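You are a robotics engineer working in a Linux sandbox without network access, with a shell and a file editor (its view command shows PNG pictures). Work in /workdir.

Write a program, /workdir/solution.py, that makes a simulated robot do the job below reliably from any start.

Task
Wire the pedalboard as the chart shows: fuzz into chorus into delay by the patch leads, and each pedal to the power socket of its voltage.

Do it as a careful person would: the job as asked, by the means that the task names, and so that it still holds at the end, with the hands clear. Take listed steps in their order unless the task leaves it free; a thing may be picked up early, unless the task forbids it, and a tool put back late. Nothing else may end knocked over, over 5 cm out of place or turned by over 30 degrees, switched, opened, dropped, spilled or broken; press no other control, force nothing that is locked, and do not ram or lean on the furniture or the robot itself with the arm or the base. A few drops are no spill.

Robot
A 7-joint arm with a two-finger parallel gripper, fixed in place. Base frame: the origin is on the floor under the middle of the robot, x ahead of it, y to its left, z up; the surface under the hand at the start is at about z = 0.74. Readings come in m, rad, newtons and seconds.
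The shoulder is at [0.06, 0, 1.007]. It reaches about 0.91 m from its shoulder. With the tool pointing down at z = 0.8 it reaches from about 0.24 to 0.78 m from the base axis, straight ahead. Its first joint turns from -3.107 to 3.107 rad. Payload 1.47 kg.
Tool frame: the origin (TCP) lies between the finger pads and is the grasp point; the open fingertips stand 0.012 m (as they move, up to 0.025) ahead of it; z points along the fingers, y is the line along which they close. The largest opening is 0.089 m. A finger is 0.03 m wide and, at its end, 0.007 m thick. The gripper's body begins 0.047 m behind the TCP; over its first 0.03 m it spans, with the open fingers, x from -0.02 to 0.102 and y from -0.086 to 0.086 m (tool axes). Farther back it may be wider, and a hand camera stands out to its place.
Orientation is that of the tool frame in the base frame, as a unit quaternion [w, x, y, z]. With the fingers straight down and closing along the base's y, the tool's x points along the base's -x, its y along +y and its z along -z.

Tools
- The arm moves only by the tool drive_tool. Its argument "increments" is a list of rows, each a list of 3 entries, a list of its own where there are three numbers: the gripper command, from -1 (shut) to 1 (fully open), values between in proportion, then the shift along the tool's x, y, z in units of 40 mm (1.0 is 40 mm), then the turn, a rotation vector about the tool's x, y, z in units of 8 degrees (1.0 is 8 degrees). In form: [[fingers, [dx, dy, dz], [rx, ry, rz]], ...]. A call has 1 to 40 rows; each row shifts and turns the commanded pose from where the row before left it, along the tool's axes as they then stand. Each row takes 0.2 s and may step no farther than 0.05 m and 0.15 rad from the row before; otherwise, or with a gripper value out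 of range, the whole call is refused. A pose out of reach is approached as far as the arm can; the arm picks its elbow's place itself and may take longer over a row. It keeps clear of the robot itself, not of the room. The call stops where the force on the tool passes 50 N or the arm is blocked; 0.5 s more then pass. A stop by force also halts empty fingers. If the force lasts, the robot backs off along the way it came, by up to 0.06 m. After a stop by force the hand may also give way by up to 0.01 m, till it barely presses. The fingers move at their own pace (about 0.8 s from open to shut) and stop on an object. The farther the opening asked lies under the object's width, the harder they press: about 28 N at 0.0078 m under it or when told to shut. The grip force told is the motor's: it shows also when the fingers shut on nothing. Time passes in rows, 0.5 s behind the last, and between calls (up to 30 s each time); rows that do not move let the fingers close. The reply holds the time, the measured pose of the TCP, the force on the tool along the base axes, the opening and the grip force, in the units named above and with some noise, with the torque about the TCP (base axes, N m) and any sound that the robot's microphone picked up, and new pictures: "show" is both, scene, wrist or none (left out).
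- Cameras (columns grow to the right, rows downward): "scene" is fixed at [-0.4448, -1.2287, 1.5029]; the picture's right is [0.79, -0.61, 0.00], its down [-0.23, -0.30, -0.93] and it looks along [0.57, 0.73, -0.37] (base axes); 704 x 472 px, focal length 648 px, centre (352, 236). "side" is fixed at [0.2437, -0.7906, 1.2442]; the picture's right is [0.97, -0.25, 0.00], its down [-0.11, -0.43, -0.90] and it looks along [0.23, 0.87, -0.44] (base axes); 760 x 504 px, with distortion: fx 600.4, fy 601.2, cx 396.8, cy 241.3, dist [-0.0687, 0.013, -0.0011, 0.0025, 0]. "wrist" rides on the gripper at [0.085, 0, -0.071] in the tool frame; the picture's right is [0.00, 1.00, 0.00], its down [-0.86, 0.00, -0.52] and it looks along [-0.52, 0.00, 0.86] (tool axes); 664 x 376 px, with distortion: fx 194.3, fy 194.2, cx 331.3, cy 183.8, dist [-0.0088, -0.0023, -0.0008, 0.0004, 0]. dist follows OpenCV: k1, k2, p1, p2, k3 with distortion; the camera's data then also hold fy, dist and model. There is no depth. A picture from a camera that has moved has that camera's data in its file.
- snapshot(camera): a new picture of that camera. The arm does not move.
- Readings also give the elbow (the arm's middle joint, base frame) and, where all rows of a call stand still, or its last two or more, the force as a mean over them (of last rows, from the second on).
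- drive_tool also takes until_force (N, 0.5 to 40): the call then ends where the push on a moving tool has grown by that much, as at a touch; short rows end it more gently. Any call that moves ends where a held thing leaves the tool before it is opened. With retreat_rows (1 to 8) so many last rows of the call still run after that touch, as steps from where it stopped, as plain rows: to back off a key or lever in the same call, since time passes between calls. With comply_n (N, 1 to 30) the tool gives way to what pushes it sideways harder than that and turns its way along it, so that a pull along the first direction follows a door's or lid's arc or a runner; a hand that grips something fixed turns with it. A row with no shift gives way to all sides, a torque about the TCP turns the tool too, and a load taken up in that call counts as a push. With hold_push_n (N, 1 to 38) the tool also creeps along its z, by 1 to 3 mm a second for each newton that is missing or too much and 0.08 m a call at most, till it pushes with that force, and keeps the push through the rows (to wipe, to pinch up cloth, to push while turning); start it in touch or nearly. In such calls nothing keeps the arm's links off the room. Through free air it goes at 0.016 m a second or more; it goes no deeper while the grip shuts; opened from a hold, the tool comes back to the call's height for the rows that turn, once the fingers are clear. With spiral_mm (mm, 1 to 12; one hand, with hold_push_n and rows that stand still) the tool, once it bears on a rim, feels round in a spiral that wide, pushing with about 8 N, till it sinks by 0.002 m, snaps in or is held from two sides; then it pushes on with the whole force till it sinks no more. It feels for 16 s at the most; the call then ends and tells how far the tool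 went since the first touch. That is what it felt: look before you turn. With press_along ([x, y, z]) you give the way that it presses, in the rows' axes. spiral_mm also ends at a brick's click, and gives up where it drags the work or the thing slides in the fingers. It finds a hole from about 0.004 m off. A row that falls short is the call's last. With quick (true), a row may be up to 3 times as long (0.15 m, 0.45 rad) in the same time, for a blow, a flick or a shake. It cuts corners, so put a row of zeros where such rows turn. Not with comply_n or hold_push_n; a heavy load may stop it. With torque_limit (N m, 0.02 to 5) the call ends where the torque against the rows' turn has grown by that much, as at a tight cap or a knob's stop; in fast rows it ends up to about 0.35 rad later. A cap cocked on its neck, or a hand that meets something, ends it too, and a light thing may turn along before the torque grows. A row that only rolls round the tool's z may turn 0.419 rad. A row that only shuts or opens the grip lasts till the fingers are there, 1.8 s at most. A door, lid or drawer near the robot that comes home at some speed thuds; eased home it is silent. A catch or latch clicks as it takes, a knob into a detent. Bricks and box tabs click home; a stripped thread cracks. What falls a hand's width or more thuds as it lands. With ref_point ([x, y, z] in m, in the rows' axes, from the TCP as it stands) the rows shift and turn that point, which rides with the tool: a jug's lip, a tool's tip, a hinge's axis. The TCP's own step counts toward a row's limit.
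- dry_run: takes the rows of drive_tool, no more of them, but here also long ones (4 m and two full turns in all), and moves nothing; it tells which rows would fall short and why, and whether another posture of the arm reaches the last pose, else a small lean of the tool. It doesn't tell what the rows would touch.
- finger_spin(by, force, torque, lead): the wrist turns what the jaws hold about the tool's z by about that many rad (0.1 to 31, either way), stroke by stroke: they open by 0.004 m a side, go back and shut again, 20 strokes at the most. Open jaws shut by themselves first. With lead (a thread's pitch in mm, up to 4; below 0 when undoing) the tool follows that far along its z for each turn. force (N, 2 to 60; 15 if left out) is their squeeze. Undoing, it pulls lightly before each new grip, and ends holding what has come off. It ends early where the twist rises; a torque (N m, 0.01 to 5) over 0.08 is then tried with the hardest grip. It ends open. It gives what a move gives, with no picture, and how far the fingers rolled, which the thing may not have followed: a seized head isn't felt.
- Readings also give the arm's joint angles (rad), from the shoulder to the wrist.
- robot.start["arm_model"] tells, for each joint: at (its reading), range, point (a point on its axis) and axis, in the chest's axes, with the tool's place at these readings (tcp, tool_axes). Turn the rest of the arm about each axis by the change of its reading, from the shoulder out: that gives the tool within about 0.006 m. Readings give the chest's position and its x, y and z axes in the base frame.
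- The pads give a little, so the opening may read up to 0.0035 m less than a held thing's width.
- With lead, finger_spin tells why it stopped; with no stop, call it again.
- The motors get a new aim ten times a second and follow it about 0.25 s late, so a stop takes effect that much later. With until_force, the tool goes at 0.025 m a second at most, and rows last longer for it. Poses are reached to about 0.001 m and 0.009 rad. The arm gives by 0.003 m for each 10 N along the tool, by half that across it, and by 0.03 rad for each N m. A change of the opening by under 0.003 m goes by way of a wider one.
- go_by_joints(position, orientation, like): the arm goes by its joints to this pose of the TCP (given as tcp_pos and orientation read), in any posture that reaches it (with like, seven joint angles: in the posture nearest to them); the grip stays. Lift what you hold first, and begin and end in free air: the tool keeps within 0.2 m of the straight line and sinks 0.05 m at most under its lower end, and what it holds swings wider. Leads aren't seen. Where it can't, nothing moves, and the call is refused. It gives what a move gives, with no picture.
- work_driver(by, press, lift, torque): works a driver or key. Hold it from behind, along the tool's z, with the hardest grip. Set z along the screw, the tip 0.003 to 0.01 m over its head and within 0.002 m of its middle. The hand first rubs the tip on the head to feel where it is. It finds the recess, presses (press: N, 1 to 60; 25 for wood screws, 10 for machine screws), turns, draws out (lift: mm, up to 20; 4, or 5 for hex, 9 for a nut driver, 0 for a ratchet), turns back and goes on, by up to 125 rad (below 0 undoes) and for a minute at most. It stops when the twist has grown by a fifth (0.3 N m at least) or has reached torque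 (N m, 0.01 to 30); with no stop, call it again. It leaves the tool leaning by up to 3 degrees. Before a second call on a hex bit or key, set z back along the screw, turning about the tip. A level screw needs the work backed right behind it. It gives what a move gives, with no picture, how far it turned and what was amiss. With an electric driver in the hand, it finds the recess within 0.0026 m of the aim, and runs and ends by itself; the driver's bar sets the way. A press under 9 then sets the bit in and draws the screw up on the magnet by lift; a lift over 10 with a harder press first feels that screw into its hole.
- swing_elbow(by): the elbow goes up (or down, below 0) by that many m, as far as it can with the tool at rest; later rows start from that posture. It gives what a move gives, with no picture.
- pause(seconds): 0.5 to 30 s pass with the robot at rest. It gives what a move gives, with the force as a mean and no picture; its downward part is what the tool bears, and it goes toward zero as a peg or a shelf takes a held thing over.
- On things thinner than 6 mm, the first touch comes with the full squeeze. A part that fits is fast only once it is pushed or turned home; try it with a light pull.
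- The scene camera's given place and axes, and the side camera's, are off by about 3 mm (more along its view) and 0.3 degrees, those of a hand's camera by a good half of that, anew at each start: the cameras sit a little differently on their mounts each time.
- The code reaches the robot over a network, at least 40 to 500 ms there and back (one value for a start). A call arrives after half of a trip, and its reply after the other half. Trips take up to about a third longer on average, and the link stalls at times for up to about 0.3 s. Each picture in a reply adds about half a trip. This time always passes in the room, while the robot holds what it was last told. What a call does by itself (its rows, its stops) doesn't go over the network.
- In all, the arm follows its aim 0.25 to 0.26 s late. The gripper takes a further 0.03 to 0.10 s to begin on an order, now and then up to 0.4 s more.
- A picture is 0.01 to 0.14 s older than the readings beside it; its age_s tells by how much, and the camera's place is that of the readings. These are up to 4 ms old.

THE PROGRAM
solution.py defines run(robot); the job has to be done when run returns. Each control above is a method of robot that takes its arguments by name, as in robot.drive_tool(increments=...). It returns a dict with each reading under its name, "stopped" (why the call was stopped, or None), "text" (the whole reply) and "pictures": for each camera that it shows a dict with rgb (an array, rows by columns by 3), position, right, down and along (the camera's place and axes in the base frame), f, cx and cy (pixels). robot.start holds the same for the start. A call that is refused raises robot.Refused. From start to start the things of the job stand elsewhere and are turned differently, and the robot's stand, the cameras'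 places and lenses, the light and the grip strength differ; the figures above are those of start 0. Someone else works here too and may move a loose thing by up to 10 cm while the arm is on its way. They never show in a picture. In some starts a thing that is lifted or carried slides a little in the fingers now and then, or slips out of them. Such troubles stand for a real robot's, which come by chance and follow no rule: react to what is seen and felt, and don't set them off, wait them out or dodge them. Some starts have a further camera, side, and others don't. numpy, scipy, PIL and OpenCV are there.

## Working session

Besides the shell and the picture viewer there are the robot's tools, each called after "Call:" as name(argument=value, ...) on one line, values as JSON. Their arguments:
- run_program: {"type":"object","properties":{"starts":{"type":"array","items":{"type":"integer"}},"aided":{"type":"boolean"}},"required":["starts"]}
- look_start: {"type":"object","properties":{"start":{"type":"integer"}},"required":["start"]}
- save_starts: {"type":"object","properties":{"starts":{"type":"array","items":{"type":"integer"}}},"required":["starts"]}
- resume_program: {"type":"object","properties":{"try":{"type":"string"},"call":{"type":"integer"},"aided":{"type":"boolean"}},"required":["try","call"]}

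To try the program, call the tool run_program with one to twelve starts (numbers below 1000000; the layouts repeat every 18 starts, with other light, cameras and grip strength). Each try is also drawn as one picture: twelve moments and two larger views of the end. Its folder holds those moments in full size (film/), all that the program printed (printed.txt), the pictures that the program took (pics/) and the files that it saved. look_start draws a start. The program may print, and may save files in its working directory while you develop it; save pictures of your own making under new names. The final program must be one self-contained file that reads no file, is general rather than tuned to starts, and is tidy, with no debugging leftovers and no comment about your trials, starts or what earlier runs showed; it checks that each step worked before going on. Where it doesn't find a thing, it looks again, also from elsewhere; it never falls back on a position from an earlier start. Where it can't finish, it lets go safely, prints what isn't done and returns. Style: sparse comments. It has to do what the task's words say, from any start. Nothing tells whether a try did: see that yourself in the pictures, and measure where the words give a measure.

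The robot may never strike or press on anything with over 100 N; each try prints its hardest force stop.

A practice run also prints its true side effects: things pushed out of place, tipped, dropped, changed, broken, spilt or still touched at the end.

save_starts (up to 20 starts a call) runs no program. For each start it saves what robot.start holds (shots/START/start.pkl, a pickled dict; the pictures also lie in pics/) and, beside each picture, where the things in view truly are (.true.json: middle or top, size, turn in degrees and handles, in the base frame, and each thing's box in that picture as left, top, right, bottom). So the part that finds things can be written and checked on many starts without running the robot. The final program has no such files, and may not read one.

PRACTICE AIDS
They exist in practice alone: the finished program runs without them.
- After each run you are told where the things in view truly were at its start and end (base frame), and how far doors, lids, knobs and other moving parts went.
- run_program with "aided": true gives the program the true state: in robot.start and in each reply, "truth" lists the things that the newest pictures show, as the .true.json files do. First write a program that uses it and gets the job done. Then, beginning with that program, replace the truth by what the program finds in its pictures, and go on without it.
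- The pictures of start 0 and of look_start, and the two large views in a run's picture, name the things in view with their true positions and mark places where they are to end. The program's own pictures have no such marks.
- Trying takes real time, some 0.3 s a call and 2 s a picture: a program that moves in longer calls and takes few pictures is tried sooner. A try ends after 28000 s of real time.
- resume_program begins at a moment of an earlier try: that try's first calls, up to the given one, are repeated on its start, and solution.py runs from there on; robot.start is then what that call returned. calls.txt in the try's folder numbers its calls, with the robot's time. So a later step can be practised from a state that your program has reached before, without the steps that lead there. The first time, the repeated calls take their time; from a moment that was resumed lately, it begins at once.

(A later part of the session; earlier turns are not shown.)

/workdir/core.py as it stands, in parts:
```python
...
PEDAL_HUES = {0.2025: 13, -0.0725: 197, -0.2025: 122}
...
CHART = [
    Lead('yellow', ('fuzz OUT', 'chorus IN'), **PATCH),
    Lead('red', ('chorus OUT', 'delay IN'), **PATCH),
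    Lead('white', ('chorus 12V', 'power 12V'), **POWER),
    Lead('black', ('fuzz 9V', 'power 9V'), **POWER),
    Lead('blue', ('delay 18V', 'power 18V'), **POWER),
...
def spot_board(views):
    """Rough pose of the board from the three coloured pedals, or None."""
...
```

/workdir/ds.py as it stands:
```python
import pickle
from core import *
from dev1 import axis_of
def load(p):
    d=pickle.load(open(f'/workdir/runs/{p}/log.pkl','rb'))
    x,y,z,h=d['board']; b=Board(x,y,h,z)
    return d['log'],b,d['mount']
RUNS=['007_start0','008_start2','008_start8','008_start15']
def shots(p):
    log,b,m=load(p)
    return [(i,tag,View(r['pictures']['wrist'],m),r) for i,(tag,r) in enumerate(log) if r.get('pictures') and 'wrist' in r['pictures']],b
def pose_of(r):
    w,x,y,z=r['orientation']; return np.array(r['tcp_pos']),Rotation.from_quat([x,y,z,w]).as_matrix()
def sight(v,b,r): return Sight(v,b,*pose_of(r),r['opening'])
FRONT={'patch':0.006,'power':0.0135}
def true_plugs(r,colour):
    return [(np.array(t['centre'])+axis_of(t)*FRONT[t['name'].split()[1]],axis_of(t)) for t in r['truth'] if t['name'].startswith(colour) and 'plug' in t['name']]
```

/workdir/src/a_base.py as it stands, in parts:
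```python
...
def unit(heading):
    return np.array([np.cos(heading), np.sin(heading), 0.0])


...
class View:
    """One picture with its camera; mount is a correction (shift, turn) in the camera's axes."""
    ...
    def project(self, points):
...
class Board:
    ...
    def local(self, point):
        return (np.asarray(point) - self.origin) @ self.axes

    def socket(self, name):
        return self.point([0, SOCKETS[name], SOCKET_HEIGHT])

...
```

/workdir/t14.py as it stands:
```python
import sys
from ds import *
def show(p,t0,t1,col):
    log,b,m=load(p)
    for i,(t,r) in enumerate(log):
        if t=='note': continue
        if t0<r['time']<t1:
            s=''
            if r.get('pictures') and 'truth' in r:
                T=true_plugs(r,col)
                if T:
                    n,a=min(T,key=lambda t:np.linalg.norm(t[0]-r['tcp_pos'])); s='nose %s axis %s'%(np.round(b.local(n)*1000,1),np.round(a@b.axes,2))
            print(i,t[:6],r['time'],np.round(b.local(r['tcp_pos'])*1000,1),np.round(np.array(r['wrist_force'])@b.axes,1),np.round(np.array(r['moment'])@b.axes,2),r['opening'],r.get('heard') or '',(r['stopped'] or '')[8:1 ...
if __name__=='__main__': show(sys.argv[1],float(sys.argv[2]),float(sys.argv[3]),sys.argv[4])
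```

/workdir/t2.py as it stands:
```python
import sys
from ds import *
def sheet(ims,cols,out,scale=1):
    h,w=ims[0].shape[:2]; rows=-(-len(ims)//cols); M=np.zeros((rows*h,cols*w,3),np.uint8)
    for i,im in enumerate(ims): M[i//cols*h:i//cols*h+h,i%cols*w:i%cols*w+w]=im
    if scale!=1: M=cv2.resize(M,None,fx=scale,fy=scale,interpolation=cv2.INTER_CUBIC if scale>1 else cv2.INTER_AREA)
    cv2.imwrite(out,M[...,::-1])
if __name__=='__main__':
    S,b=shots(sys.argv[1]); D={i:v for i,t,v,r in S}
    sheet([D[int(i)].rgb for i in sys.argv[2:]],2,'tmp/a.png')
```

Call:
run_program(starts=[6,7,9,10,11,13], aided=true)

```text
start 6: the program ran to its end; ended at 1315 s after 531 calls; force stops 0; side effects: none; picture: runs/011_start6/film.png
truly, at the start (base frame, m): yellow patch lead middle [0.129, 0.477, 0.743]; yellow patch plug middle [0.223, 0.565, 0.747], turned -59.0 degrees; yellow patch plug middle [0.25, 0.52, 0.747], turned -59.0 degrees; red patch lead middle [0.33, 0.309, 0.743]; red patch plug middle [0.399, 0.417, 0.747], turned -44.0 degrees; red patch plug middle [0.436, 0.381, 0.747], turned -44.0 degrees; black power lead middle [0.088, 0.616, 0.742]; black power plug middle [0.161, 0.705, 0.746], turned -52.0 degrees; black power plug middle [0.193, 0.664, 0.746], turned -52.0 degrees; white power lead middle [0.278, 0.399, 0.742]; white power plug middle [0.334, 0.5, 0.746], turned -42.0 degrees; white power plug middle [0.372, 0.465, 0.746], turned -42.0 degrees; blue power lead middle [0.461, 0.256, 0.742]; blue power plug middle [0.48, 0.369, 0.746], turned -23.0 degrees; blue power plug middle [0.528, 0.349, 0.746], turned -23.0 degrees
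truly, at the end (base frame, m): yellow patch lead middle [0.281, 0.5, 0.76]; yellow patch plug middle [0.292, 0.652, 0.778], turned -46.0 degrees; yellow patch plug middle [0.433, 0.504, 0.778], turned -47.0 degrees; red patch lead middle [0.4, 0.391, 0.771]; red patch plug middle [0.481, 0.453, 0.778], turned -46.0 degrees; red patch plug middle [0.523, 0.41, 0.778], turned -47.0 degrees; black power lead middle [0.216, 0.562, 0.758]; black power plug middle [0.262, 0.673, 0.778], turned -46.0 degrees; black power plug middle [0.329, 0.603, 0.777], turned -47.0 degrees; white power lead middle [0.333, 0.442, 0.756]; white power plug middle [0.384, 0.545, 0.778], turned -47.0 degrees; white power plug middle [0.452, 0.474, 0.778], turned -46.0 degrees; blue power lead middle [0.383, 0.42, 0.784]; blue power plug middle [0.357, 0.573, 0.777], turned -46.0 degrees; blue power plug middle [0.541, 0.38, 0.778], turned -48.0 degrees; pedalboard middle [0.463, 0.581, 0.781], turned -46.0 degrees

start 7: the program ran to its end; ended at 14 s after 4 calls; force stops 0; side effects: none; picture: runs/011_start7/film.png
truly, at the start (base frame, m): yellow patch lead middle [0.215, 0.448, 0.743]; yellow patch plug middle [0.294, 0.55, 0.747], turned -50.0 degrees; yellow patch plug middle [0.328, 0.51, 0.747], turned -50.0 degrees; red patch lead middle [0.372, 0.317, 0.743]; red patch plug middle [0.454, 0.416, 0.747], turned -51.0 degrees; red patch plug middle [0.486, 0.375, 0.747], turned -51.0 degrees; black power lead middle [0.089, 0.464, 0.742]; black power plug middle [0.158, 0.557, 0.746], turned -49.0 degrees; black power plug middle [0.192, 0.517, 0.746], turned -49.0 degrees; white power lead middle [0.314, 0.39, 0.742]; white power plug middle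 [0.368, 0.492, 0.746], turned -41.0 degrees; white power plug middle [0.407, 0.458, 0.746], turned -41.0 degrees; blue power lead middle [0.484, 0.24, 0.742]; blue power plug middle [0.565, 0.322, 0.746], turned -57.0 degrees; blue power plug middle [0.593, 0.279, 0.746], turned -57.0 degrees; fuse middle [0.584, 0.062, 0.759], turned 135.0 degrees
truly, at the end (base frame, m): yellow patch lead middle [0.215, 0.448, 0.743]; yellow patch plug middle [0.294, 0.55, 0.747], turned -50.0 degrees; yellow patch plug middle [0.328, 0.51, 0.747], turned -50.0 degrees; red patch lead middle [0.372, 0.317, 0.743]; red patch plug middle [0.454, 0.416, 0.747], turned -51.0 degrees; red patch plug middle [0.486, 0.375, 0.747], turned -51.0 degrees; black power lead middle [0.089, 0.464, 0.742]; black power plug middle [0.158, 0.557, 0.746], turned -49.0 degrees; black power plug middle [0.192, 0.517, 0.746], turned -49.0 degrees; white power lead middle [0.314, 0.39, 0.742]; white power plug middle [0.368, 0.492, 0.746], turned -41.0 degrees; white power plug middle [0.407, 0.458, 0.746], turned -41.0 degrees; blue power lead middle [0.484, 0.24, 0.742]; blue power plug middle [0.565, 0.322, 0.746], turned -57.0 degrees; blue power plug middle [0.593, 0.279, 0.746], turned -57.0 degrees; pedalboard middle [0.488, 0.574, 0.781], turned -45.0 degrees

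start 9: the program ran to its end; ended at 1174 s after 444 calls; force stops 0; side effects: none; picture: runs/011_start9/film.png
truly, at the start (base frame, m): yellow patch lead middle [0.214, 0.295, 0.743]; yellow patch plug middle [0.301, 0.39, 0.747], turned -56.0 degrees; yellow patch plug middle [0.332, 0.348, 0.747], turned -51.0 degrees; red patch lead middle [0.313, 0.22, 0.743]; red patch plug middle [0.418, 0.294, 0.747], turned -66.0 degrees; red patch plug middle [0.439, 0.246, 0.747], turned -66.0 degrees; black power lead middle [0.206, 0.441, 0.742]; black power plug middle [0.223, 0.556, 0.746], turned -21.0 degrees; black power plug middle [0.271, 0.537, 0.746], turned -21.0 degrees; white power lead middle [0.294, 0.366, 0.742]; white power plug middle [0.351, 0.467, 0.746], turned -43.0 degrees; white power plug middle [0.389, 0.432, 0.746], turned -42.0 degrees; blue power lead middle [0.499, 0.124, 0.742]; blue power plug middle [0.541, 0.231, 0.746], turned -34.0 degrees; blue power plug middle [0.584, 0.202, 0.746], turned -34.0 degrees; short valve middle [0.63, 0.037, 0.78], turned -57.0 degrees
truly, at the end (base frame, m): yellow patch lead middle [0.31, 0.413, 0.76]; yellow patch plug middle [0.316, 0.568, 0.778], turned -45.0 degrees; yellow patch plug middle [0.46, 0.423, 0.778], turned -45.0 degrees; red patch lead middle [0.442, 0.266, 0.76]; red patch plug middle [0.51, 0.374, 0.778], turned -45.0 degrees; red patch plug middle [0.552, 0.331, 0.778], turned -45.0 degrees; black power lead middle [0.244, 0.476, 0.76]; black power plug middle [0.286, 0.588, 0.778], turned -46.0 degrees; black power plug middle [0.354, 0.519, 0.778], turned -45.0 degrees; white power lead middle [0.355, 0.374, 0.759]; white power plug middle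 [0.411, 0.463, 0.778], turned -46.0 degrees; white power plug middle [0.48, 0.393, 0.778], turned -46.0 degrees; blue power lead middle [0.417, 0.337, 0.761]; blue power plug middle [0.382, 0.491, 0.777], turned -45.0 degrees; blue power plug middle [0.572, 0.301, 0.778], turned -45.0 degrees; pedalboard middle [0.488, 0.501, 0.781], turned -45.0 degrees

start 10: the program ran to its end; ended at 1440 s after 558 calls; force stops 0; side effects: none; picture: runs/011_start10/film.png
truly, at the start (base frame, m): yellow patch lead middle [0.276, 0.37, 0.744]; yellow patch plug middle [0.367, 0.463, 0.747], turned -56.0 degrees; yellow patch plug middle [0.394, 0.417, 0.747], turned -54.0 degrees; red patch lead middle [0.491, 0.25, 0.743]; red patch plug middle [0.532, 0.372, 0.747], turned -31.0 degrees; red patch plug middle [0.577, 0.345, 0.747], turned -31.0 degrees; black power lead middle [0.209, 0.491, 0.742]; black power plug middle [0.29, 0.573, 0.746], turned -58.0 degrees; black power plug middle [0.318, 0.529, 0.746], turned -58.0 degrees; white power lead middle [0.385, 0.397, 0.742]; white power plug middle [0.482, 0.459, 0.746], turned -71.0 degrees; white power plug middle [0.5, 0.41, 0.746], turned -70.0 degrees; blue power lead middle [0.539, 0.147, 0.742]; blue power plug middle [0.602, 0.243, 0.746], turned -46.0 degrees; blue power plug middle [0.638, 0.206, 0.746], turned -46.0 degrees; fuse middle [0.69, 0.027, 0.759], turned 135.0 degrees
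truly, at the end (base frame, m): yellow patch lead middle [0.447, 0.401, 0.76]; yellow patch plug middle [0.454, 0.558, 0.778], turned -47.0 degrees; yellow patch plug middle [0.594, 0.408, 0.778], turned -47.0 degrees; red patch lead middle [0.57, 0.251, 0.759]; red patch plug middle [0.641, 0.357, 0.778], turned -47.0 degrees; red patch plug middle [0.682, 0.313, 0.778], turned -47.0 degrees; black power lead middle [0.379, 0.467, 0.759]; black power plug middle [0.425, 0.579, 0.778], turned -48.0 degrees; black power plug middle [0.491, 0.508, 0.777], turned -47.0 degrees; white power lead middle [0.489, 0.357, 0.759]; white power plug middle [0.546, 0.449, 0.778], turned -47.0 degrees; white power plug middle [0.612, 0.378, 0.778], turned -48.0 degrees; blue power lead middle [0.547, 0.32, 0.766]; blue power plug middle [0.518, 0.479, 0.778], turned -47.0 degrees; blue power plug middle [0.7, 0.282, 0.778], turned -48.0 degrees; pedalboard middle [0.625, 0.484, 0.781], turned -47.0 degrees

start 11: the program ran to its end; ended at 1268 s after 484 calls; force stops 0; side effects: none; picture: runs/011_start11/film.png
truly, at the start (base frame, m): yellow patch lead middle [0.18, 0.374, 0.743]; yellow patch plug middle [0.216, 0.497, 0.747], turned -28.0 degrees; yellow patch plug middle [0.262, 0.473, 0.747], turned -28.0 degrees; red patch lead middle [0.317, 0.218, 0.743]; red patch plug middle [0.382, 0.329, 0.747], turned -41.0 degrees; red patch plug middle [0.421, 0.294, 0.747], turned -44.0 degrees; black power lead middle [0.065, 0.505, 0.742]; black power plug middle [0.136, 0.597, 0.746], turned -51.0 degrees; black power plug middle [0.169, 0.556, 0.746], turned -51.0 degrees; white power lead middle [0.286, 0.367, 0.742]; white power plug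 middle [0.361, 0.455, 0.746], turned -53.0 degrees; white power plug middle [0.392, 0.414, 0.746], turned -53.0 degrees; blue power lead middle [0.387, 0.174, 0.742]; blue power plug middle [0.472, 0.253, 0.746], turned -59.0 degrees; blue power plug middle [0.496, 0.208, 0.746], turned -62.0 degrees; short valve middle [0.595, 0.073, 0.78], turned -57.0 degrees
truly, at the end (base frame, m): yellow patch lead middle [0.286, 0.442, 0.76]; yellow patch plug middle [0.295, 0.594, 0.778], turned -45.0 degrees; yellow patch plug middle [0.439, 0.448, 0.778], turned -46.0 degrees; red patch lead middle [0.42, 0.291, 0.76]; red patch plug middle [0.488, 0.398, 0.778], turned -46.0 degrees; red patch plug middle [0.53, 0.355, 0.778], turned -46.0 degrees; black power lead middle [0.222, 0.501, 0.759]; black power plug middle [0.265, 0.614, 0.777], turned -46.0 degrees; black power plug middle [0.333, 0.545, 0.778], turned -46.0 degrees; white power lead middle [0.349, 0.374, 0.757]; white power plug middle [0.389, 0.488, 0.777], turned -45.0 degrees; white power plug middle [0.458, 0.418, 0.778], turned -46.0 degrees; blue power lead middle [0.394, 0.361, 0.764]; blue power plug middle [0.362, 0.517, 0.778], turned -45.0 degrees; blue power plug middle [0.549, 0.325, 0.778], turned -46.0 degrees; pedalboard middle [0.467, 0.525, 0.781], turned -45.0 degrees

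start 13: the program ran to its end; ended at 1570 s after 615 calls; force stops 1, the hardest at 50 N; side effects: none; picture: runs/011_start13/film.png
truly, at the start (base frame, m): yellow patch lead middle [0.358, 0.042, 0.743]; yellow patch plug middle [0.484, 0.067, 0.747], turned -91.0 degrees; yellow patch plug middle [0.483, 0.015, 0.747], turned -91.0 degrees; red patch lead middle [0.372, -0.154, 0.745]; red patch plug middle [0.496, -0.131, 0.747], turned -90.0 degrees; red patch plug middle [0.498, -0.175, 0.747], turned -93.0 degrees; black power lead middle [0.382, 0.151, 0.742]; black power plug middle [0.497, 0.164, 0.746], turned -97.0 degrees; black power plug middle [0.49, 0.112, 0.746], turned -97.0 degrees; white power lead middle [0.405, -0.046, 0.742]; white power plug middle [0.518, -0.022, 0.746], turned -91.0 degrees; white power plug middle [0.517, -0.074, 0.746], turned -91.0 degrees; blue power lead middle [0.365, -0.195, 0.742]; blue power plug middle [0.48, -0.237, 0.746], turned -119.0 degrees; blue power plug middle [0.437, -0.271, 0.746], turned -113.0 degrees; pedalboard middle [0.642, -0.063, 0.781], turned -87.0 degrees
truly, at the end (base frame, m): yellow patch lead middle [0.456, 0.004, 0.759]; yellow patch plug middle [0.572, 0.11, 0.778], turned -91.0 degrees; yellow patch plug middle [0.566, -0.094, 0.778], turned -92.0 degrees; red patch lead middle [0.441, -0.173, 0.762]; red patch plug middle [0.563, -0.165, 0.778], turned -92.0 degrees; red patch plug middle [0.562, -0.224, 0.778], turned -92.0 degrees; black power lead middle [0.454, 0.098, 0.757]; black power plug middle [0.566, 0.145, 0.777], turned -90.0 degrees; black power plug middle [0.563, 0.048, 0.777], turned -90.0 degrees; white power lead middle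 [0.456, -0.053, 0.757]; white power plug middle [0.56, -0.031, 0.777], turned -91.0 degrees; white power plug middle [0.557, -0.129, 0.777], turned -92.0 degrees; blue power lead middle [0.471, -0.123, 0.768]; blue power plug middle [0.561, 0.008, 0.777], turned -89.0 degrees; blue power plug middle [0.553, -0.259, 0.778], turned -93.0 degrees; pedalboard middle [0.641, -0.062, 0.781], turned -92.0 degrees
```

```bash
cd /workdir; cat runs/011_start7/notes.txt; for s in 6 9 10 11 13; do echo == $s; grep -E -A0 'IN-HAND|seat|withdraw|PRESS|inspect|lead:|follow|survey|Not|HIDD|stopped' runs/011_start$s/notes.txt | cut -c1-200 | sed 's/open [0-9.]* //; s/  */ /g'; done
```

```text
Giving up: no posture of the arm serves
Not done: the yellow lead is not known to be home in fuzz OUT
Not done: the yellow lead is not known to be home in chorus IN
Not done: the red lead is not known to be home in chorus OUT
Not done: the red lead is not known to be home in delay IN
Not done: the white lead is not known to be home in chorus 12V
Not done: the white lead is not known to be home in power 12V
Not done: the black lead is not known to be home in fuzz 9V
Not done: the black lead is not known to be home in power 9V
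Not done: the blue lead is not known to be home in delay 18V
Not done: the blue lead is not known to be home in power 18V
== 6
 27 survey [0.4103 0.5349 0.7406] 43.7 [0.1, 0.3, 0.2, 1.7, -2.2, 4.0]
--
 86 IN-HAND off [2.0, -0.3, 8.2] axis [-0.0, 0.16]
 111 seat True z 1.9 | p(2,0,-1) s(12,-1,7) p(32,-1,4)@0.07
--
 153 IN-HAND off [-3.9, 0.8, 2.0] axis [0.01, 0.16]
 173 seat True z 1.9 | p(6,-0,0) p(17,-0,-2)@0.07 p(27,-0,-0)@0.14
--
 208 IN-HAND off [-3.4, -0.1, 0.2] axis [0.0, -0.0]
 219 seat True z 2.0 | p(27,-0,-0)
--
 254 IN-HAND off [-0.5, -0.2, -0.2] axis [-0.03, -0.18]
 283 seat True z 1.8 | p(9,-1,-0) p(9,-1,-1)@0.07 p(9,-0,1)@0.14 p(11,-1,0)@-0.06 p(30,-1,0)@-0.13
--
 325 seat True z 0.7 | p(9,-1,0)
--
white lead: the fingers did not shut on it alone
--
 452 IN-HAND off [0.6, -0.6, 5.4] axis [-0.03, 0.17]
 491 seat False z 1.8 | p(2,0,-1) s(16,-6,-1) p(14,-6,-2)@-0.07 p(12,-6,-2)@-0.14 p(16,-5,-1)@0.06 p(16,-5,-2)@0.13
 495 withdraw True
--
 568 IN-HAND off [-1.3, -2.9, 6.0] axis [-0.1, 0.16]
 600 seat False z 2.8 | p(-1,0,-1) s(14,2,-2) p(12,2,-3)@-0.07 p(10,2,-4)@-0.14 p(14,3,-3)@0.06 p(14,3,-4)@0.13
 604 withdraw True
--
 723 seat True z 1.1 | p(10,-1,-0)
--
 784 IN-HAND off [0.1, 0.3, 5.8] axis [0.01, 0.15]
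 818 seat False z 1.9 | p(1,2,-1) s(12,4,5)@-0.03 p(13,6,5)@0.07 p(12,5,5)@0.14 p(12,4,4)@-0.06 p(10,5,3)@-0.13
 822 withdraw True
--
 867 IN-HAND off [2.5, 1.0, -3.3] axis [0.02, -0.09]
 878 seat True z 1.7 | p(12,-1,-3)
--
 911 IN-HAND off [2.4, 0.6, 2.2] axis [0.02, 0.15]
 926 seat True z 1.7 | p(6,-1,1) p(14,-1,0)@0.07
--
 971 IN-HAND off [-4.8, 0.1, -4.6] axis [0.01, -0.17]
 988 seat True z 1.7 | p(3,-1,-3) s(5,-0,-3)@-0.03
--
 1194 IN-HAND off [1.8, -0.2, -0.9] axis [0.0, -0.1]
 1204 seat True z 1.6 | p(12,-0,-0)
 1219 inspect ['chorus 12V', 'delay 18V', 'fuzz 9V', 'power 12V', 'power 18V', 'power 9V'] -2/0.77 1/0.62 -2/0.79 -1/0.80 4/0.40 5/0.37 6/0.22 9/0.12 5/0.44 4/0.44
 1235 PRESS delay 18V True False
 1248 PRESS chorus 12V True False
 1262 PRESS power 12V True False
 1278 PRESS power 18V True False
 1301 PRESS power 9V True False
 1314 PRESS fuzz 9V True False
== 9
 30 survey [0.4368 0.4523 0.7395] 44.92 [-1.2, 1.0, -3.7, 3.6, 1.8, 1.7]
--
 128 IN-HAND off [1.3, -1.2, 2.5] axis [-0.03, 0.21]
 153 seat False z 2.9 | p(4,0,1) p(4,-0,1)@0.07 p(4,-0,0)@0.14 p(5,0,0)@-0.06 p(9,0,-0)@-0.13
 157 withdraw True
--
 206 IN-HAND off [-0.9, 0.1, 0.0] axis [0.01, 0.09]
 235 seat False z 2.1 | p(11,0,-0) p(22,0,0)@0.07 p(21,0,1)@0.14 p(21,0,-4)@-0.06 p(22,1,-8)@-0.13
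 237 withdraw False
 255 PRESS fuzz OUT True False
 266 follow True (6, 6) [1.1, 0.3] -0.12
--
 446 seat False z 1.3 | p(20,0,0) p(20,0,1)@0.07 p(20,0,4)@0.14 p(20,0,-0)@-0.06 p(20,0,-4)@-0.13
 448 withdraw False
 469 PRESS chorus IN True False
--
 505 IN-HAND off [-1.5, 0.2, 7.2] axis [0.0, 0.16]
 537 seat True z 2.7 | p(-0,0,-1) s(9,-1,7) p(30,-0,5)@0.07
 551 follow True (4, 4) [0.8, -0.7] 0.02
--
 586 IN-HAND off [-3.2, 0.3, 0.1] axis [0.0, -0.0]
 601 seat True z 1.9 | p(27,0,-0)
--
 643 IN-HAND off [2.1, 0.0, -0.1] axis [0.0, 0.0]
 654 seat True z 1.5 | p(13,0,0)
--
 728 IN-HAND off [-0.8, -0.7, -4.0] axis [-0.01, -0.11]
 739 seat True z 2.4 | p(9,0,-2)
--
 775 IN-HAND off [-1.0, 0.1, -0.9] axis [0.01, 0.1]
 792 seat True z 2.2 | p(7,-0,-0) p(9,0,-0)@0.07
--
 904 IN-HAND off [-0.7, 0.1, 3.2] axis [-0.01, 0.11]
 923 seat True z 2.0 | p(2,1,1) s(9,0,2)@-0.06
--
 980 IN-HAND off [-2.0, 0.4, -2.8] axis [0.01, -0.16]
 993 seat True z 2.6 | p(5,0,-1) p(8,1,-1)@-0.07
--
 1049 IN-HAND off [-3.7, -0.1, -0.2] axis [0.0, 0.0]
 1058 seat True z 1.1 | p(7,0,0)
 1074 inspect ['chorus 12V', 'delay 18V', 'fuzz 9V', 'power 12V', 'power 18V', 'power 9V'] -2/0.69 -2/0.71 -2/0.81 -1/0.78 5/0.32 2/0.42 5/0.32 4/0.36 2/0.46 5/0.47
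 1094 PRESS delay 18V True False
 1110 PRESS chorus 12V True False
 1126 PRESS power 12V True False
 1141 PRESS power 18V True False
 1155 PRESS power 9V True False
 1172 PRESS fuzz 9V True False
== 10
 37 survey [0.5716 0.4384 0.7394] 42.99 [-1.5, 2.5, 3.0, 3.0, -0.6, 2.2]
--
 94 IN-HAND off [-0.9, -0.3, -0.1] axis [0.0, 0.1]
 120 seat False z 2.0 | p(10,0,-1) p(19,0,-0)@0.07 p(19,0,0)@0.14 p(18,-0,-5)@-0.06 p(20,1,-8)@-0.13
 122 withdraw False
 139 PRESS fuzz OUT True False
 149 follow True (1, 3) [1.2, 0.6] -0.0
--
 425 IN-HAND off [-4.2, 0.5, -1.2] axis [0.0, -0.1]
 449 seat True z 2.6 | p(7,-0,-0) p(6,-0,1)@0.07 p(6,-0,2)@0.14 p(26,-0,1)@-0.06
--
 491 IN-HAND off [1.6, 0.3, -0.7] axis [0.0, 0.16]
 523 seat True z 2.9 | p(11,-0,-1) p(11,-0,-1)@-0.07 p(11,-0,-2)@-0.14 p(14,-1,-1)@0.06 p(32,-0,-1)@0.13
--
 596 IN-HAND off [-1.5, -0.6, -1.0] axis [-0.02, -0.16]
 622 seat False z 2.9 | p(9,-0,0) p(10,-0,-1)@0.07 p(9,-0,0)@0.14 p(9,-0,-0)@-0.06 p(19,-0,0)@-0.13
 627 withdraw True
--
 678 IN-HAND off [-3.8, 0.2, -0.8] axis [0.0, -0.16]
 703 seat False z 2.8 | p(6,-0,0) p(6,-0,0)@0.07 p(6,-0,0)@0.14 p(8,-0,-0)@-0.06 p(16,-0,-0)@-0.13
 708 withdraw True
--
 749 IN-HAND off [-2.4, 0.3, -0.8] axis [0.01, -0.0]
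 762 seat True z 1.1 | p(27,-0,-0)
--
 816 seat True z 1.1 | p(10,-0,-0)
--
 844 carry stopped row 6: the force on the tool changed by [-38, 85, 44]
--
 914 IN-HAND off [-0.8, 0.2, -1.1] axis [0.0, 0.09]
 928 seat True z 2.2 | p(5,0,0) p(9,0,-0)@0.07
--
 967 IN-HAND off [3.4, 0.4, -1.3] axis [0.0, -0.1]
 976 seat True z 2.3 | p(13,-0,-1)
--
 1076 IN-HAND off [2.3, 0.6, 3.9] axis [0.04, 0.16]
 1096 seat True z 2.8 | p(3,1,-1) s(9,-1,4)@-0.02 p(13,-0,4)@0.07
--
 1142 IN-HAND off [-4.1, -0.4, -5.3] axis [-0.01, -0.15]
 1158 seat False z 2.7 | p(-3,-1,-1) s(1,-0,-5)@-0.02
 1161 withdraw True
--
 1206 IN-HAND off [-1.9, 0.4, -0.4] axis [0.0, 0.15]
 1219 seat True z 2.7 | p(5,-0,0) p(9,-0,-0)@0.07
--
 1263 IN-HAND off [-2.4, 0.8, 1.3] axis [0.04, 0.16]
 1276 seat True z 2.9 | p(4,-0,1) p(9,-0,0)@0.07
 1292 inspect ['chorus 12V', 'chorus OUT', 'delay 18V', 'delay IN', 'fuzz 9V', 'fuzz OUT', 'power 12V', 'power 18V', 'power 9V'] 3/0.45 2/0.51 8/0.27 4/0.40 6/0.12 7/0.28 7/0.18 9/0.15 -2/0.13 7/0.26
 1309 PRESS delay 18V True False
 1323 PRESS delay IN True False
 1340 PRESS chorus OUT True False
 1356 PRESS chorus 12V True False
 1373 PRESS power 12V True False
 1386 PRESS power 18V True False
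 1412 PRESS power 9V True False
 1426 PRESS fuzz OUT True False
 1439 PRESS fuzz 9V True False
== 11
 29 survey [0.4149 0.4751 0.7402] 45.38 [-1.7, 0.6, -2.6, 1.4, -0.6, 1.9]
--
 88 IN-HAND off [2.8, -0.3, -5.4] axis [-0.01, -0.1]
 118 seat False z 1.9 | p(19,0,-5) p(24,-0,-5)@-0.07 p(28,-0,-8)@-0.14 p(28,-0,-1)@0.06 p(28,-0,2)@0.13
 120 withdraw False
 138 PRESS chorus IN True False
--
 176 IN-HAND off [-2.8, -0.0, -4.9] axis [-0.0, -0.09]
 196 seat True z 1.5 | p(11,-0,-4) p(16,-0,-5)@-0.07 p(25,-0,-7)@-0.14
--
 239 IN-HAND off [-3.1, 0.0, -0.2] axis [-0.01, -0.16]
 267 seat False z 2.1 | p(6,-0,0) p(6,-0,-1)@0.07 p(6,-0,-0)@0.14 p(7,0,-0)@-0.06 p(16,0,-0)@-0.13
 272 withdraw True
--
 316 IN-HAND off [-0.2, 0.0, 4.7] axis [-0.0, 0.11]
 338 seat True z 1.6 | p(0,0,-1) s(10,0,4) p(30,0,3)@0.07
--
 502 IN-HAND off [-0.4, 1.4, 2.4] axis [0.04, 0.17]
 526 seat True z 2.1 | p(0,-1,-0) s(8,-0,1) p(11,-0,0)@0.07 p(29,-0,0)@0.14
--
 604 IN-HAND off [2.5, 0.3, -2.9] axis [0.01, -0.11]
 613 seat True z 1.6 | p(12,-0,-2)
--
 684 IN-HAND off [-4.6, -0.5, 2.2] axis [-0.03, 0.15]
 709 seat False z 1.8 | p(1,-0,2) s(3,-0,5)
 711 withdraw False
 728 PRESS chorus 12V True False
--
 774 IN-HAND off [-3.6, 0.3, -1.7] axis [-0.0, -0.16]
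 793 seat True z 2.0 | p(2,0,-1) s(6,0,2)@-0.04
--
 832 IN-HAND off [-1.5, 0.8, 1.9] axis [0.03, 0.16]
 866 seat False z 2.1 | p(-0,0,-1) s(13,-0,7)@-0.04 p(14,1,7)@0.07 p(15,3,7)@0.14 p(19,4,6)@-0.06 p(19,4,6)@-0.13
 871 withdraw True
black lead: it slipped from the fingers
 890 follow False (0, 5) [0.0, 0.0] 0.0
 915 survey [0.4167 0.4789 0.7408] 44.57 [-1.4, 0.3, -2.3, 1.8, -1.2, 3.8]
--
 982 black HIDDEN
--
 1038 IN-HAND off [-1.8, -0.5, 0.3] axis [-0.01, -0.11]
 1060 seat True z 2.2 | p(2,-0,-1) s(6,0,-0)@-0.04
--
 1103 IN-HAND off [-0.1, 0.2, 1.7] axis [-0.01, 0.1]
 1116 seat True z 1.1 | p(7,0,-0) p(10,0,-0)@0.07
--
 1162 IN-HAND off [-2.8, -0.1, 1.2] axis [-0.01, -0.0]
 1174 seat True z 1.2 | p(7,0,-0)
 1189 inspect ['chorus 12V', 'delay 18V', 'fuzz 9V', 'power 12V', 'power 9V'] -2/0.77 -2/0.78 -1/0.80 -1/0.80 2/0.48 5/0.44 3/0.36 6/0.25 2/0.54 5/0.47
 1209 PRESS delay 18V True False
 1223 PRESS chorus 12V True False
 1236 PRESS power 12V True False
 1251 PRESS power 9V True False
 1267 PRESS fuzz 9V True False
== 13
 33 survey [ 0.5726 -0.0637 0.7397] 2.55 [1.1, 1.1, 0.0, 3.4, -1.8, -5.5]
--
 90 IN-HAND off [2.2, -0.0, -0.7] axis [-0.0, -0.0]
 103 seat True z 0.6 | p(33,0,-0)
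--
 152 IN-HAND off [-4.0, -0.0, 0.9] axis [0.0, 0.16]
 181 seat False z 2.5 | p(5,0,-0) p(8,0,-1)@0.07 p(17,0,-0)@0.14 p(16,-0,-6)@-0.06 p(16,0,-9)@-0.13
 182 withdraw False
 201 PRESS fuzz OUT True False
--
 232 IN-HAND off [-4.2, -0.3, -5.7] axis [-0.01, -0.1]
 263 seat False z 2.0 | p(-3,-0,-1) s(9,0,-5)@-0.03 p(14,0,-5)@-0.07 p(17,0,-7)@-0.14 p(17,0,-2)@0.06 p(17,0,1)@0.13
 264 withdraw False
 281 PRESS delay IN True False
--
 331 seat True z 2.0 | p(30,-0,-0)
--
 372 seat True z 2.2 | p(10,0,-0)
--
white lead: the fingers do not get down to it
--
 485 seat True z 2.3 | p(8,0,-0)
--
 528 seat True z 1.9 | p(9,0,-0)
--
 597 IN-HAND off [3.0, -0.1, 0.2] axis [-0.0, 0.0]
 607 seat True z 1.2 | p(13,0,-0)
--
 652 IN-HAND off [-0.6, -0.2, 2.6] axis [0.0, 0.09]
 670 seat True z 1.9 | p(1,0,-1) s(6,0,2)@-0.02 p(10,0,2)@0.07
--
 705 carry stopped row 37: the force on the tool changed b [-175, -63, 33]
--
 797 IN-HAND off [2.5, -0.3, -1.5] axis [-0.01, -0.1]
 812 seat False z 1.9 | p(-6,-0,-1) s(-1,5,-2)
 813 withdraw True
--
 921 IN-HAND off [2.2, -0.1, 1.2] axis [-0.02, 0.25]
 944 seat False z 2.5 | p(-6,-1,-0) s(-2,5,1)@-0.08
 946 withdraw True
--
 997 IN-HAND off [-4.0, -0.1, 3.3] axis [-0.01, 0.1]
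 1001 carry stopped row 16: the force on the tool changed b [-42, 64, 61]
--
 1048 IN-HAND off [2.1, -0.1, -5.2] axis [-0.02, -0.16]
 1065 seat False z 2.4 | p(-6,-0,-1) s(-1,5,-4)
 1068 withdraw True
--
 1116 IN-HAND off [-1.2, -0.1, 0.8] axis [-0.01, 0.09]
 1140 seat False z 1.8 | p(-8,-0,-3) s(-2,5,0)@-0.04
 1142 withdraw True
--
 1191 IN-HAND off [-0.8, 0.6, 4.2] axis [0.01, 0.16]
 1217 seat False z 2.5 | p(14,-1,-2) p(16,-2,-2)@-0.07 p(14,-2,-3)@-0.14 p(17,-1,-4)@0.06 p(16,-1,-5)@0.13
 1221 withdraw True
--
 1340 follow True (1, 1) [2.4, 0.0] -0.01
--
 1362 IN-HAND off [2.6, 0.4, 2.9] axis [0.01, 0.11]
 1387 seat False z 2.1 | p(5,1,-2) p(5,0,-1)@-0.07 p(6,0,-2)@-0.14 p(5,1,-1)@0.06 p(5,0,-2)@0.13
 1389 withdraw True
--
 1436 IN-HAND off [-0.8, 0.3, 0.5] axis [0.01, 0.1]
 1458 seat True z 2.0 | p(2,0,-0) s(7,6,1)@-0.03 p(9,6,1)@0.07 p(11,6,1)@0.14
 1474 follow False (0, 4) [0.0, 0.0] 0.0
 1474 inspect ['chorus 12V', 'chorus IN', 'chorus OUT', 'delay 18V', 'delay IN', 'fuzz 9V', 'fuzz OUT', 'power 12V', 'power 18V', 'power 9V'] 6/0.01 -1/-0.03 -2/0.02 11/0.01 2/0.03 6/0.06 -1/-0.16 5/-
 1490 PRESS delay 18V True True
 1500 PRESS delay IN True True
 1507 PRESS chorus OUT True True
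 1517 PRESS chorus 12V True True
 1525 PRESS chorus IN True True
 1536 PRESS power 12V True True
 1544 PRESS power 18V True True
 1554 PRESS power 9V True True
 1560 PRESS fuzz OUT True True
 1568 PRESS fuzz 9V True True
Not done: the yellow lead is not known to be home in fuzz OUT
Not done: the yellow lead is not known to be home in chorus IN
Not done: the red lead is not known to be home in chorus OUT
Not done: the red lead is not known to be home in delay IN
Not done: the white lead is not known to be home in chorus 12V
Not done: the white lead is not known to be home in power 12V
Not done: the black lead is not known to be home in fuzz 9V
Not done: the black lead is not known to be home in power 9V
Not done: the blue lead is not known to be home in delay 18V
Not done: the blue lead is not known to be home in power 18V
```

```bash
cd /workdir; python3 t14.py 011_start9 405 480 yellow | cut -c1-190; python3 - <<'E'
from ds import *
log,b,m=load('011_start9')
for t,r in log:
    if t=='seat' and 425<r['time']<432: print(r['text'])
E
sed -n '/ 2[0-9][0-9] /,/ 469 /p' runs/011_start9/notes.txt | cut -c1-150
```

```text
152 plug_i 412.9 [-117.7  -62.4   85.2] [0.1 0.4 0.8] [-0.04  0.02 -0.02] 0.014   
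153 plug_i 417.5 [-87.2 -77.7  86. ] [-0.4  0.4 -0.1] [0.01 0.03 0.  ] 0.014   
154 plug_i 418.8 [-87.4 -77.6  86. ] [-0.6  0.1  0.1] [0.   0.   0.01] 0.014   nose [-66.7 -78.   67.3] axis [ 1.   -0.01 -0.03]
156 plug_i 423.2 [-60.4 -38.   56.1] [ 0.1 -0.1  0.3] [ 0.02 -0.04 -0.02] 0.014   
157 plug_i 424.5 [-58.  -36.9  56.6] [-0.3 -0.   0. ] [-0.01  0.05  0.02] 0.014   
158 plug_i 425.7 [-57.2 -37.6  57.5] [ 0.4 -0.1  0.8] [ 0.    0.   -0.01] 0.014   
159 seat 430.9 [-30.9 -37.2  57.6] [-0.5  0.1 -0.4] [ 0.   -0.06 -0.03] 0.014  in row 22 
160 seat 432.5 [-32.3 -37.4  55.1] [ 2.3  0.6 -3.4] [ 0.01  0.31 -0.02] 0.014   
161 seat 434.4 [-32.3 -37.3  54.9] [-0.4 -0.1 -1.1] [-0.04  0.27 -0.05] 0.014  in row 5: 
162 seat 436.0 [-33.5 -37.3  53.4] [-3.7 -0.7  2.5] [-0.07  0.42  0.  ] 0.014   
163 seat 437.7 [-33.7 -37.3  53.5] [-0.6 -1.1  2.8] [-0.01  0.37 -0.04] 0.014  in row 4: 
164 seat 440.7 [-30.4 -37.2  59.3] [ 1.1 -0.4 -4.9] [ 0.03 -0.4   0.02] 0.014   
165 seat 442.7 [-30.  -37.1  58.6] [-0.1 -0.  -4.2] [-0.04 -0.08  0.03] 0.0137  in row 5: 
166 seat 444.5 [-28.2 -37.3  60.3] [ -1.3  -1.5 -10.3] [ 0.01 -0.3   0.  ] 0.0141   
167 seat 446.4 [-28.5 -37.   59.7] [-3.  -1.9 -4.2] [ 0.01 -0.16 -0.07] 0.0141  in row 5: 
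168 withdr 447.9 [-28.7 -37.   59.5] [-1.2 -1.3 -4.6] [-0.05 -0.12  0.01] 0.0141  in row 3: 
169 let_go 449.1 [-28.2 -37.   60.5] [ 0.5 -0.5  0. ] [ 0.04 -0.02  0.  ] 0.0216   
170 let_go 451.4 [-36.3 -37.6  84.3] [-0.2  0.4 -0.2] [ 0.04  0.01 -0.02] 0.0216   
171 press_ 453.1 [-27.3 -36.2  87.7] [-0.9  0.2 -0.8] [-0.05 -0.02 -0.01] 0.023   
172 press_ 454.3 [-25.7 -38.2  87.8] [-0.3 -0.1  0.4] [ 0.01 -0.04  0.03] 0.023   
173 press_ 455.5 [-27.1 -37.2  87.5] [ 0.2 -0.1  0.3] [0.01 0.01 0.  ] 0.023   
174 press_ 456.8 [-27.  -37.2  87.4] [0.1 0.2 1.1] [ 0.01 -0.01  0.03] 0.023   
175 press_ 459.4 [-26.3 -37.3  54.6] [-1.1 -0.2 -0.5] [-0.04 -0.01  0.02] 0.023   
176 press_ 460.8 [-26.1 -37.2  54.7] [-1.  -0.3 -0.4] [ 0.04 -0.01  0.03] 0.0135   
177 press_ 464.2 [-15.  -37.3  54.8] [ 0.5 -1.3  0.7] [-0.04  0.03 -0.01] 0.0135 snap in row 13 
178 press_ 465.8 [-15.  -37.3  54.8] [ 1.2 -0.1 -0.1] [0.01 0.   0.02] 0.0135  in row 3: 
179 let_go 467.0 [-15.  -37.3  54.8] [-0.1 -0.8 -0.1] [0.01 0.01 0.02] 0.0215   
180 let_go 469.4 [-19.2 -36.7  84.5] [ 0.5 -0.1  0.6] [-0.01  0.01  0.02] 0.0215   
181 locate 472.0 [-175.9  -91.   123.5] [-1.7 -0.  -0.1] [-0.01  0.02  0.  ] 0.0197   nose [ -0.3 -36.7  38.6] axis [1.   0.   0.02]
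182 locate 473.6 [-164.4  -62.1  123.1] [0.4 0.1 0.3] [ 0.02 -0.01 -0.01] 0.0197   nose [ -0.3 -36.7  38.6] axis [1.   0.   0.02]
183 locate 475.7 [-106.6 -162.5  124.5] [0.6 0.  0.1] [ 0.01 -0.01  0.  ] 0.0197   nose [ -0.3 -36.7  38.6] axis [1.   0.   0.02]
184 locate 477.9 [-174.3 -266.1  124.8] [ 0.6 -0.4  0.1] [ 0.01  0.01 -0.02] 0.0197   nose [ -0.3 -36.7  38.6] axis [1.   0.   0.02]
185 locate 479.5 [-183.3 -238.3  124.3] [-0.4 -0.6  0.1] [0.01 0.02 0.  ] 0.0197   nose [ -0.3 -36.7  38.6] axis [1.   0.   0.02]
time: 430.9
tcp_pos: [0.4419, 0.4053, 0.7971]
orientation: [0.0, -0.382, 0.924, -0.002]
wrist_force: [-0.4, -0.3, -0.4]
moment: [0.04, -0.04, -0.03]
opening: 0.014
grip_force: 28.3
joint angles: [-0.021, 0.813, 1.0, 1.817, -0.822, 0.993, -2.595]
elbow: [0.2937, 0.0392, 1.187]
joints allow a turn about the tool's z of: [6.283, -0.524]
chest position: [0.0, 0.0001, 1.0071]
chest axes: [[1.0, 0.0, 0.0], [0.0, 1.0, 0.0], [0.0, 0.0, 1.0]]
stopped in row 22: the force on the tool changed by as much as was asked; the commanded pose now lies on the row's line, as far along as the tool got
  206   IN-HAND off [-0.9, 0.1, 0.0] axis [0.01, 0.09]
  235   seat False open 14.3 z 2.1 | p(11,0,-0) p(22,0,0)@0.07 p(21,0,1)@0.14 p(21,0,-4)@-0.06 p(22,1,-8)@-0.13
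  237   withdraw False
  255   PRESS fuzz OUT True False
  266   follow True (6, 6) [1.1, 0.3] -0.12
  278   sweep {'red': [-154, -144], 'white': [-50, 19], 'black': [-82, 224], 'blue': [-74, -282], 'yellow': [-195, -45]}
  297 yellow [-185, -57, 7] -50 like 0.79 err 1.3
  297   -> SHIFT [-205, -34] at 31 0.19 0B:0.4 0c:0.5
  333   laid open 14.0 z 2.1 [-165, -24] 54
  342 yellow [-164, -59, 7] -68 like 0.81 err 0.3
  342   -> SHIFT [-175, -30] at 31 0.26 0B:0.5 0c:0.6
  379   laid open 14.0 z 1.4 [-155, -20] 72
  389 yellow [-155, -57, 7] -66 like 0.81 err 0.6
  389   -> chorus IN [-163, -39] at 20 0.60 0B:0.4 0c:0.6
  446   seat False open 14.0 z 1.3 | p(20,0,0) p(20,0,1)@0.07 p(20,0,4)@0.14 p(20,0,-0)@-0.06 p(20,0,-4)@-0.13
  448   withdraw False
  469   PRESS chorus IN True False
```

```bash
cd /workdir; python3 - <<'E'
from ds import *
log,b,m=load('011_start13')
for i,(t,r) in enumerate(log):
    if t!='note' and r.get('stopped') and 'as much as was asked' not in r['stopped'] and 'sank' not in r['stopped']:
        print(i,t,r['time'],np.round(b.local(r['tcp_pos'])*1000),r['stopped'][:150])
        for tt,q in log[i-3:i]:
            if tt!='note': print('     ',tt,q['time'],np.round(b.local(q['tcp_pos'])*1000),q['wrist_force'])
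print()
log,b,m=load('011_start7')
for t,r in log: print(t,r['time'],r['tcp_pos'],r['joint angles'],r.get('stopped'))
print(b.origin,np.degrees(b.heading))
E
cat runs/011_start7/calls.txt | cut -c1-250
cat > t19.py <<'E'
from ds import *
from t2 import sheet
def inspects(p):
    log,b,m=load(p)
    for i,(t,r) in enumerate(log):
        if t=='note' and r['kind']=='inspect':
            x,y,z,h=r['board']; bb=Board(x,y,h,z)
            prev=[q for tt,q in log[max(0,i-14):i] if tt=='inspect' and q.get('pictures')][-6:]
            yield bb,[sight(View(q['pictures']['wrist'],r['mount']),bb,q) for q in prev],prev
if __name__=='__main__':
    ims=[]
    for p in ('011_start10','011_start9'):
        b,S,R=next(inspects(p))
        for s in S[1::2]:
            im=cv2.resize(s.view.rgb,None,fx=2,fy=2,interpolation=cv2.INTER_CUBIC)
            im=(im*(0.55+0.45*cv2.resize(s.open,None,fx=2,fy=2))[...,None]).astype(np.uint8)
            for lead in CHART:
                for n in lead.sockets:
                    for d in (0,lead.body):
                        u=s.view.project(b.socket(n)-d*unit(b.heading))*2+.5; cv2.circle(im,tuple(int(v) for v in u),2,(255,0,255),-1)
            ims.append(im[40:400,330:1000])
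    sheet(ims,2,'tmp/a.png',1.15)
E
python3 t19.py
```

```text
604 press_home 1491.8 [ -27. -167.   92.] stopped in row 4: the force on the tool passed its limit at 50 N (the readings are from after the stop); the commanded pose is now the measured one
      let_go 1487.2 [ -29. -204.   91.] [-0.3, -1.2, 1.1]
      let_go 1488.4 [ -28. -205.   91.] [0.2, -0.4, 0.1]
      let_go 1489.9 [ -44. -203.   91.] [0.3, 0.0, 0.2]

start 0.0 [0.3772, 0.1058, 1.0654] [1.208, -0.658, -0.635, 2.204, -0.374, 1.499, -2.435] None
survey 4.5 [0.3368, 0.4349, 0.9997] [1.55, 0.155, -0.585, 1.789, 0.087, 1.22, -3.007] None
survey 8.1 [0.3365, 0.4348, 1.0001] [-0.176, 0.527, 1.45, 1.758, -0.536, 1.349, -2.559] None
survey 9.9 [0.3366, 0.4341, 0.9394] [-0.278, 0.571, 1.48, 1.983, -0.674, 1.091, -2.669] None
 13.9 [0.3368, 0.4343, 0.9406] [-0.279, 0.571, 1.482, 1.981, -0.672, 1.093, -2.67] None
[0.445 0.545 0.74 ] 32.0
1 4.5 s drive_tool
2 8.1 s go_by_joints
3 9.9 s drive_tool
4 13.9 s drive_tool
```

View /workdir/tmp/a.png

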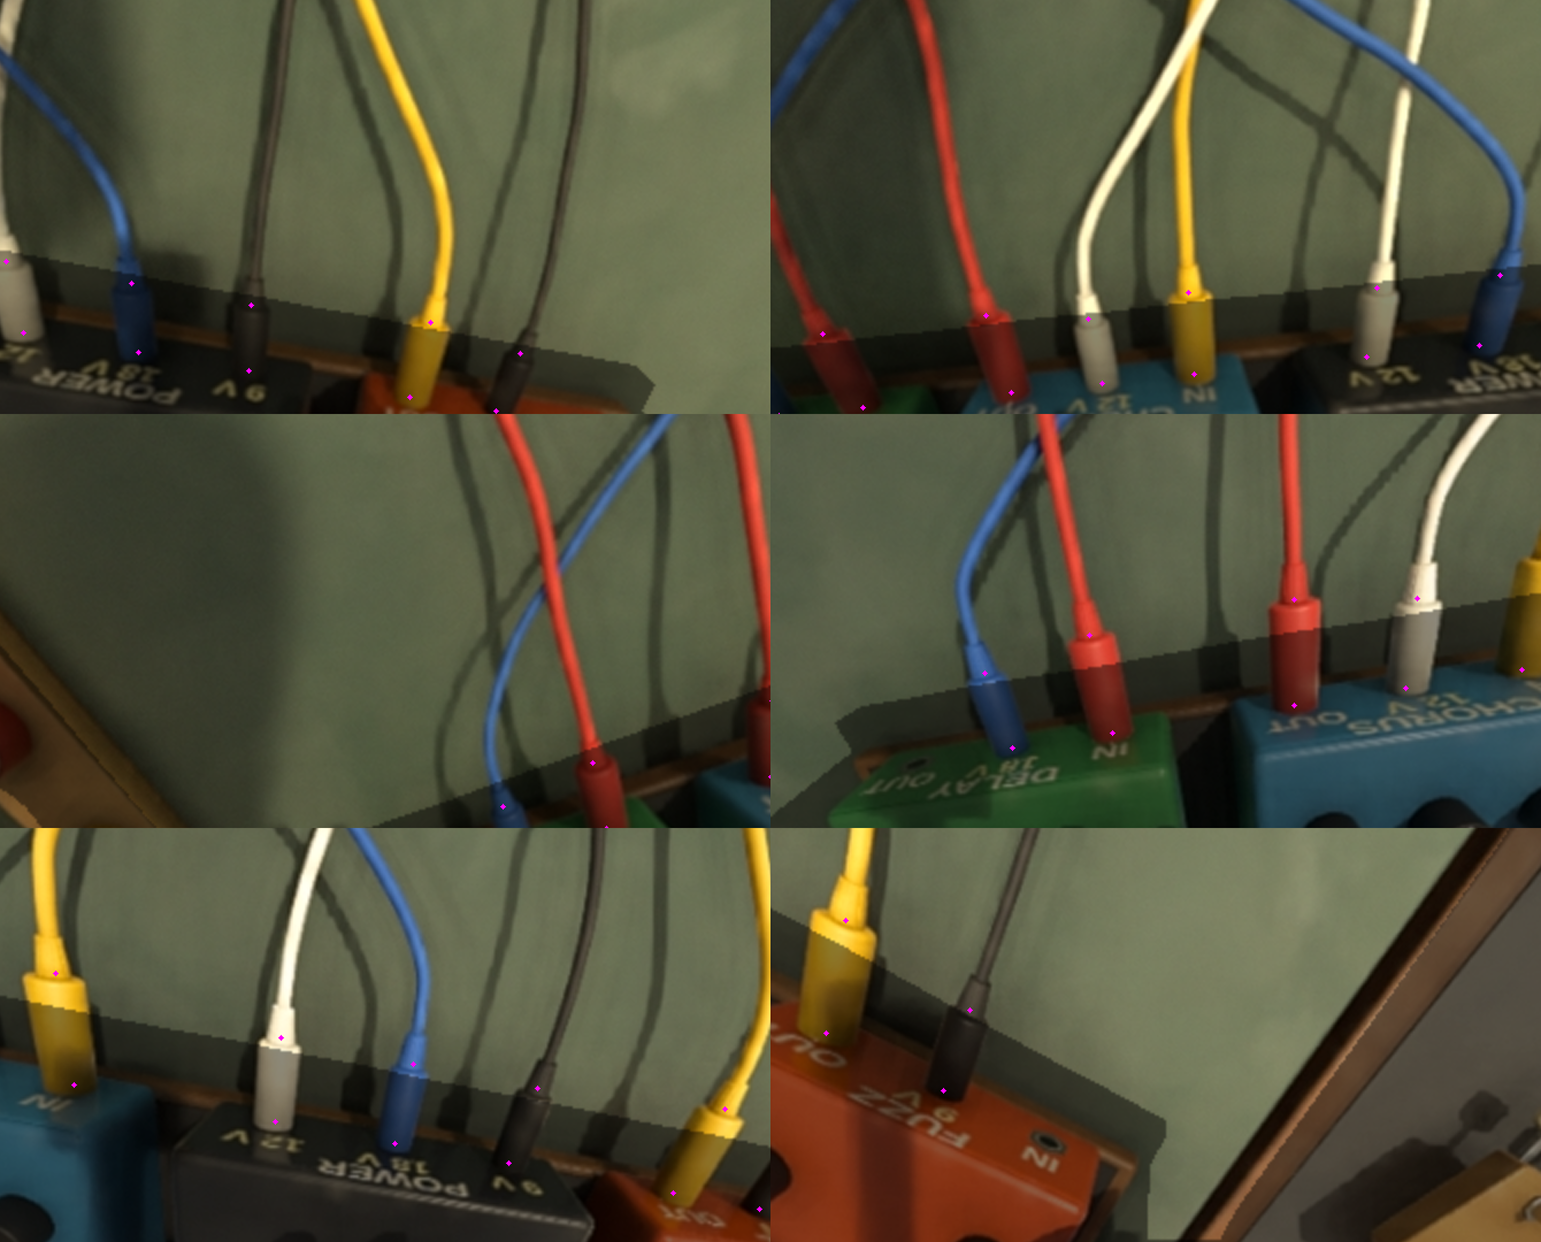

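```bash
cd /workdir; python3 - <<'E'
from ds import *
from t2 import sheet
log,b,m=load('011_start7')
v=View(log[3][1]['pictures']['wrist']); 
b0=spot_board([View(p) for p in log[0][1]['pictures'].values()]); print(b0.origin,np.degrees(b0.heading),list(log[0][1]['pictures']))
hue, sat, val = cv2.split(cv2.cvtColor(v.rgb.astype(np.float32) / 255, cv2.COLOR_RGB2HSV))
M=np.zeros_like(v.rgb)
for k,(side, own) in enumerate(PEDAL_HUES.items()):
    off = np.abs((hue - own + 180) % 360 - 180); warm = own < 60
    M[...,(0,2,1)[k]]=255*((off < (9 if warm else 22)) & (sat > (0.7 if warm else 0.42)) & (val > 0.08))
sheet([v.rgb,M],2,'tmp/a.png')
E
```

```text
[0.43  0.525 0.74 ] 44.0 ['scene', 'wrist', 'side']
```

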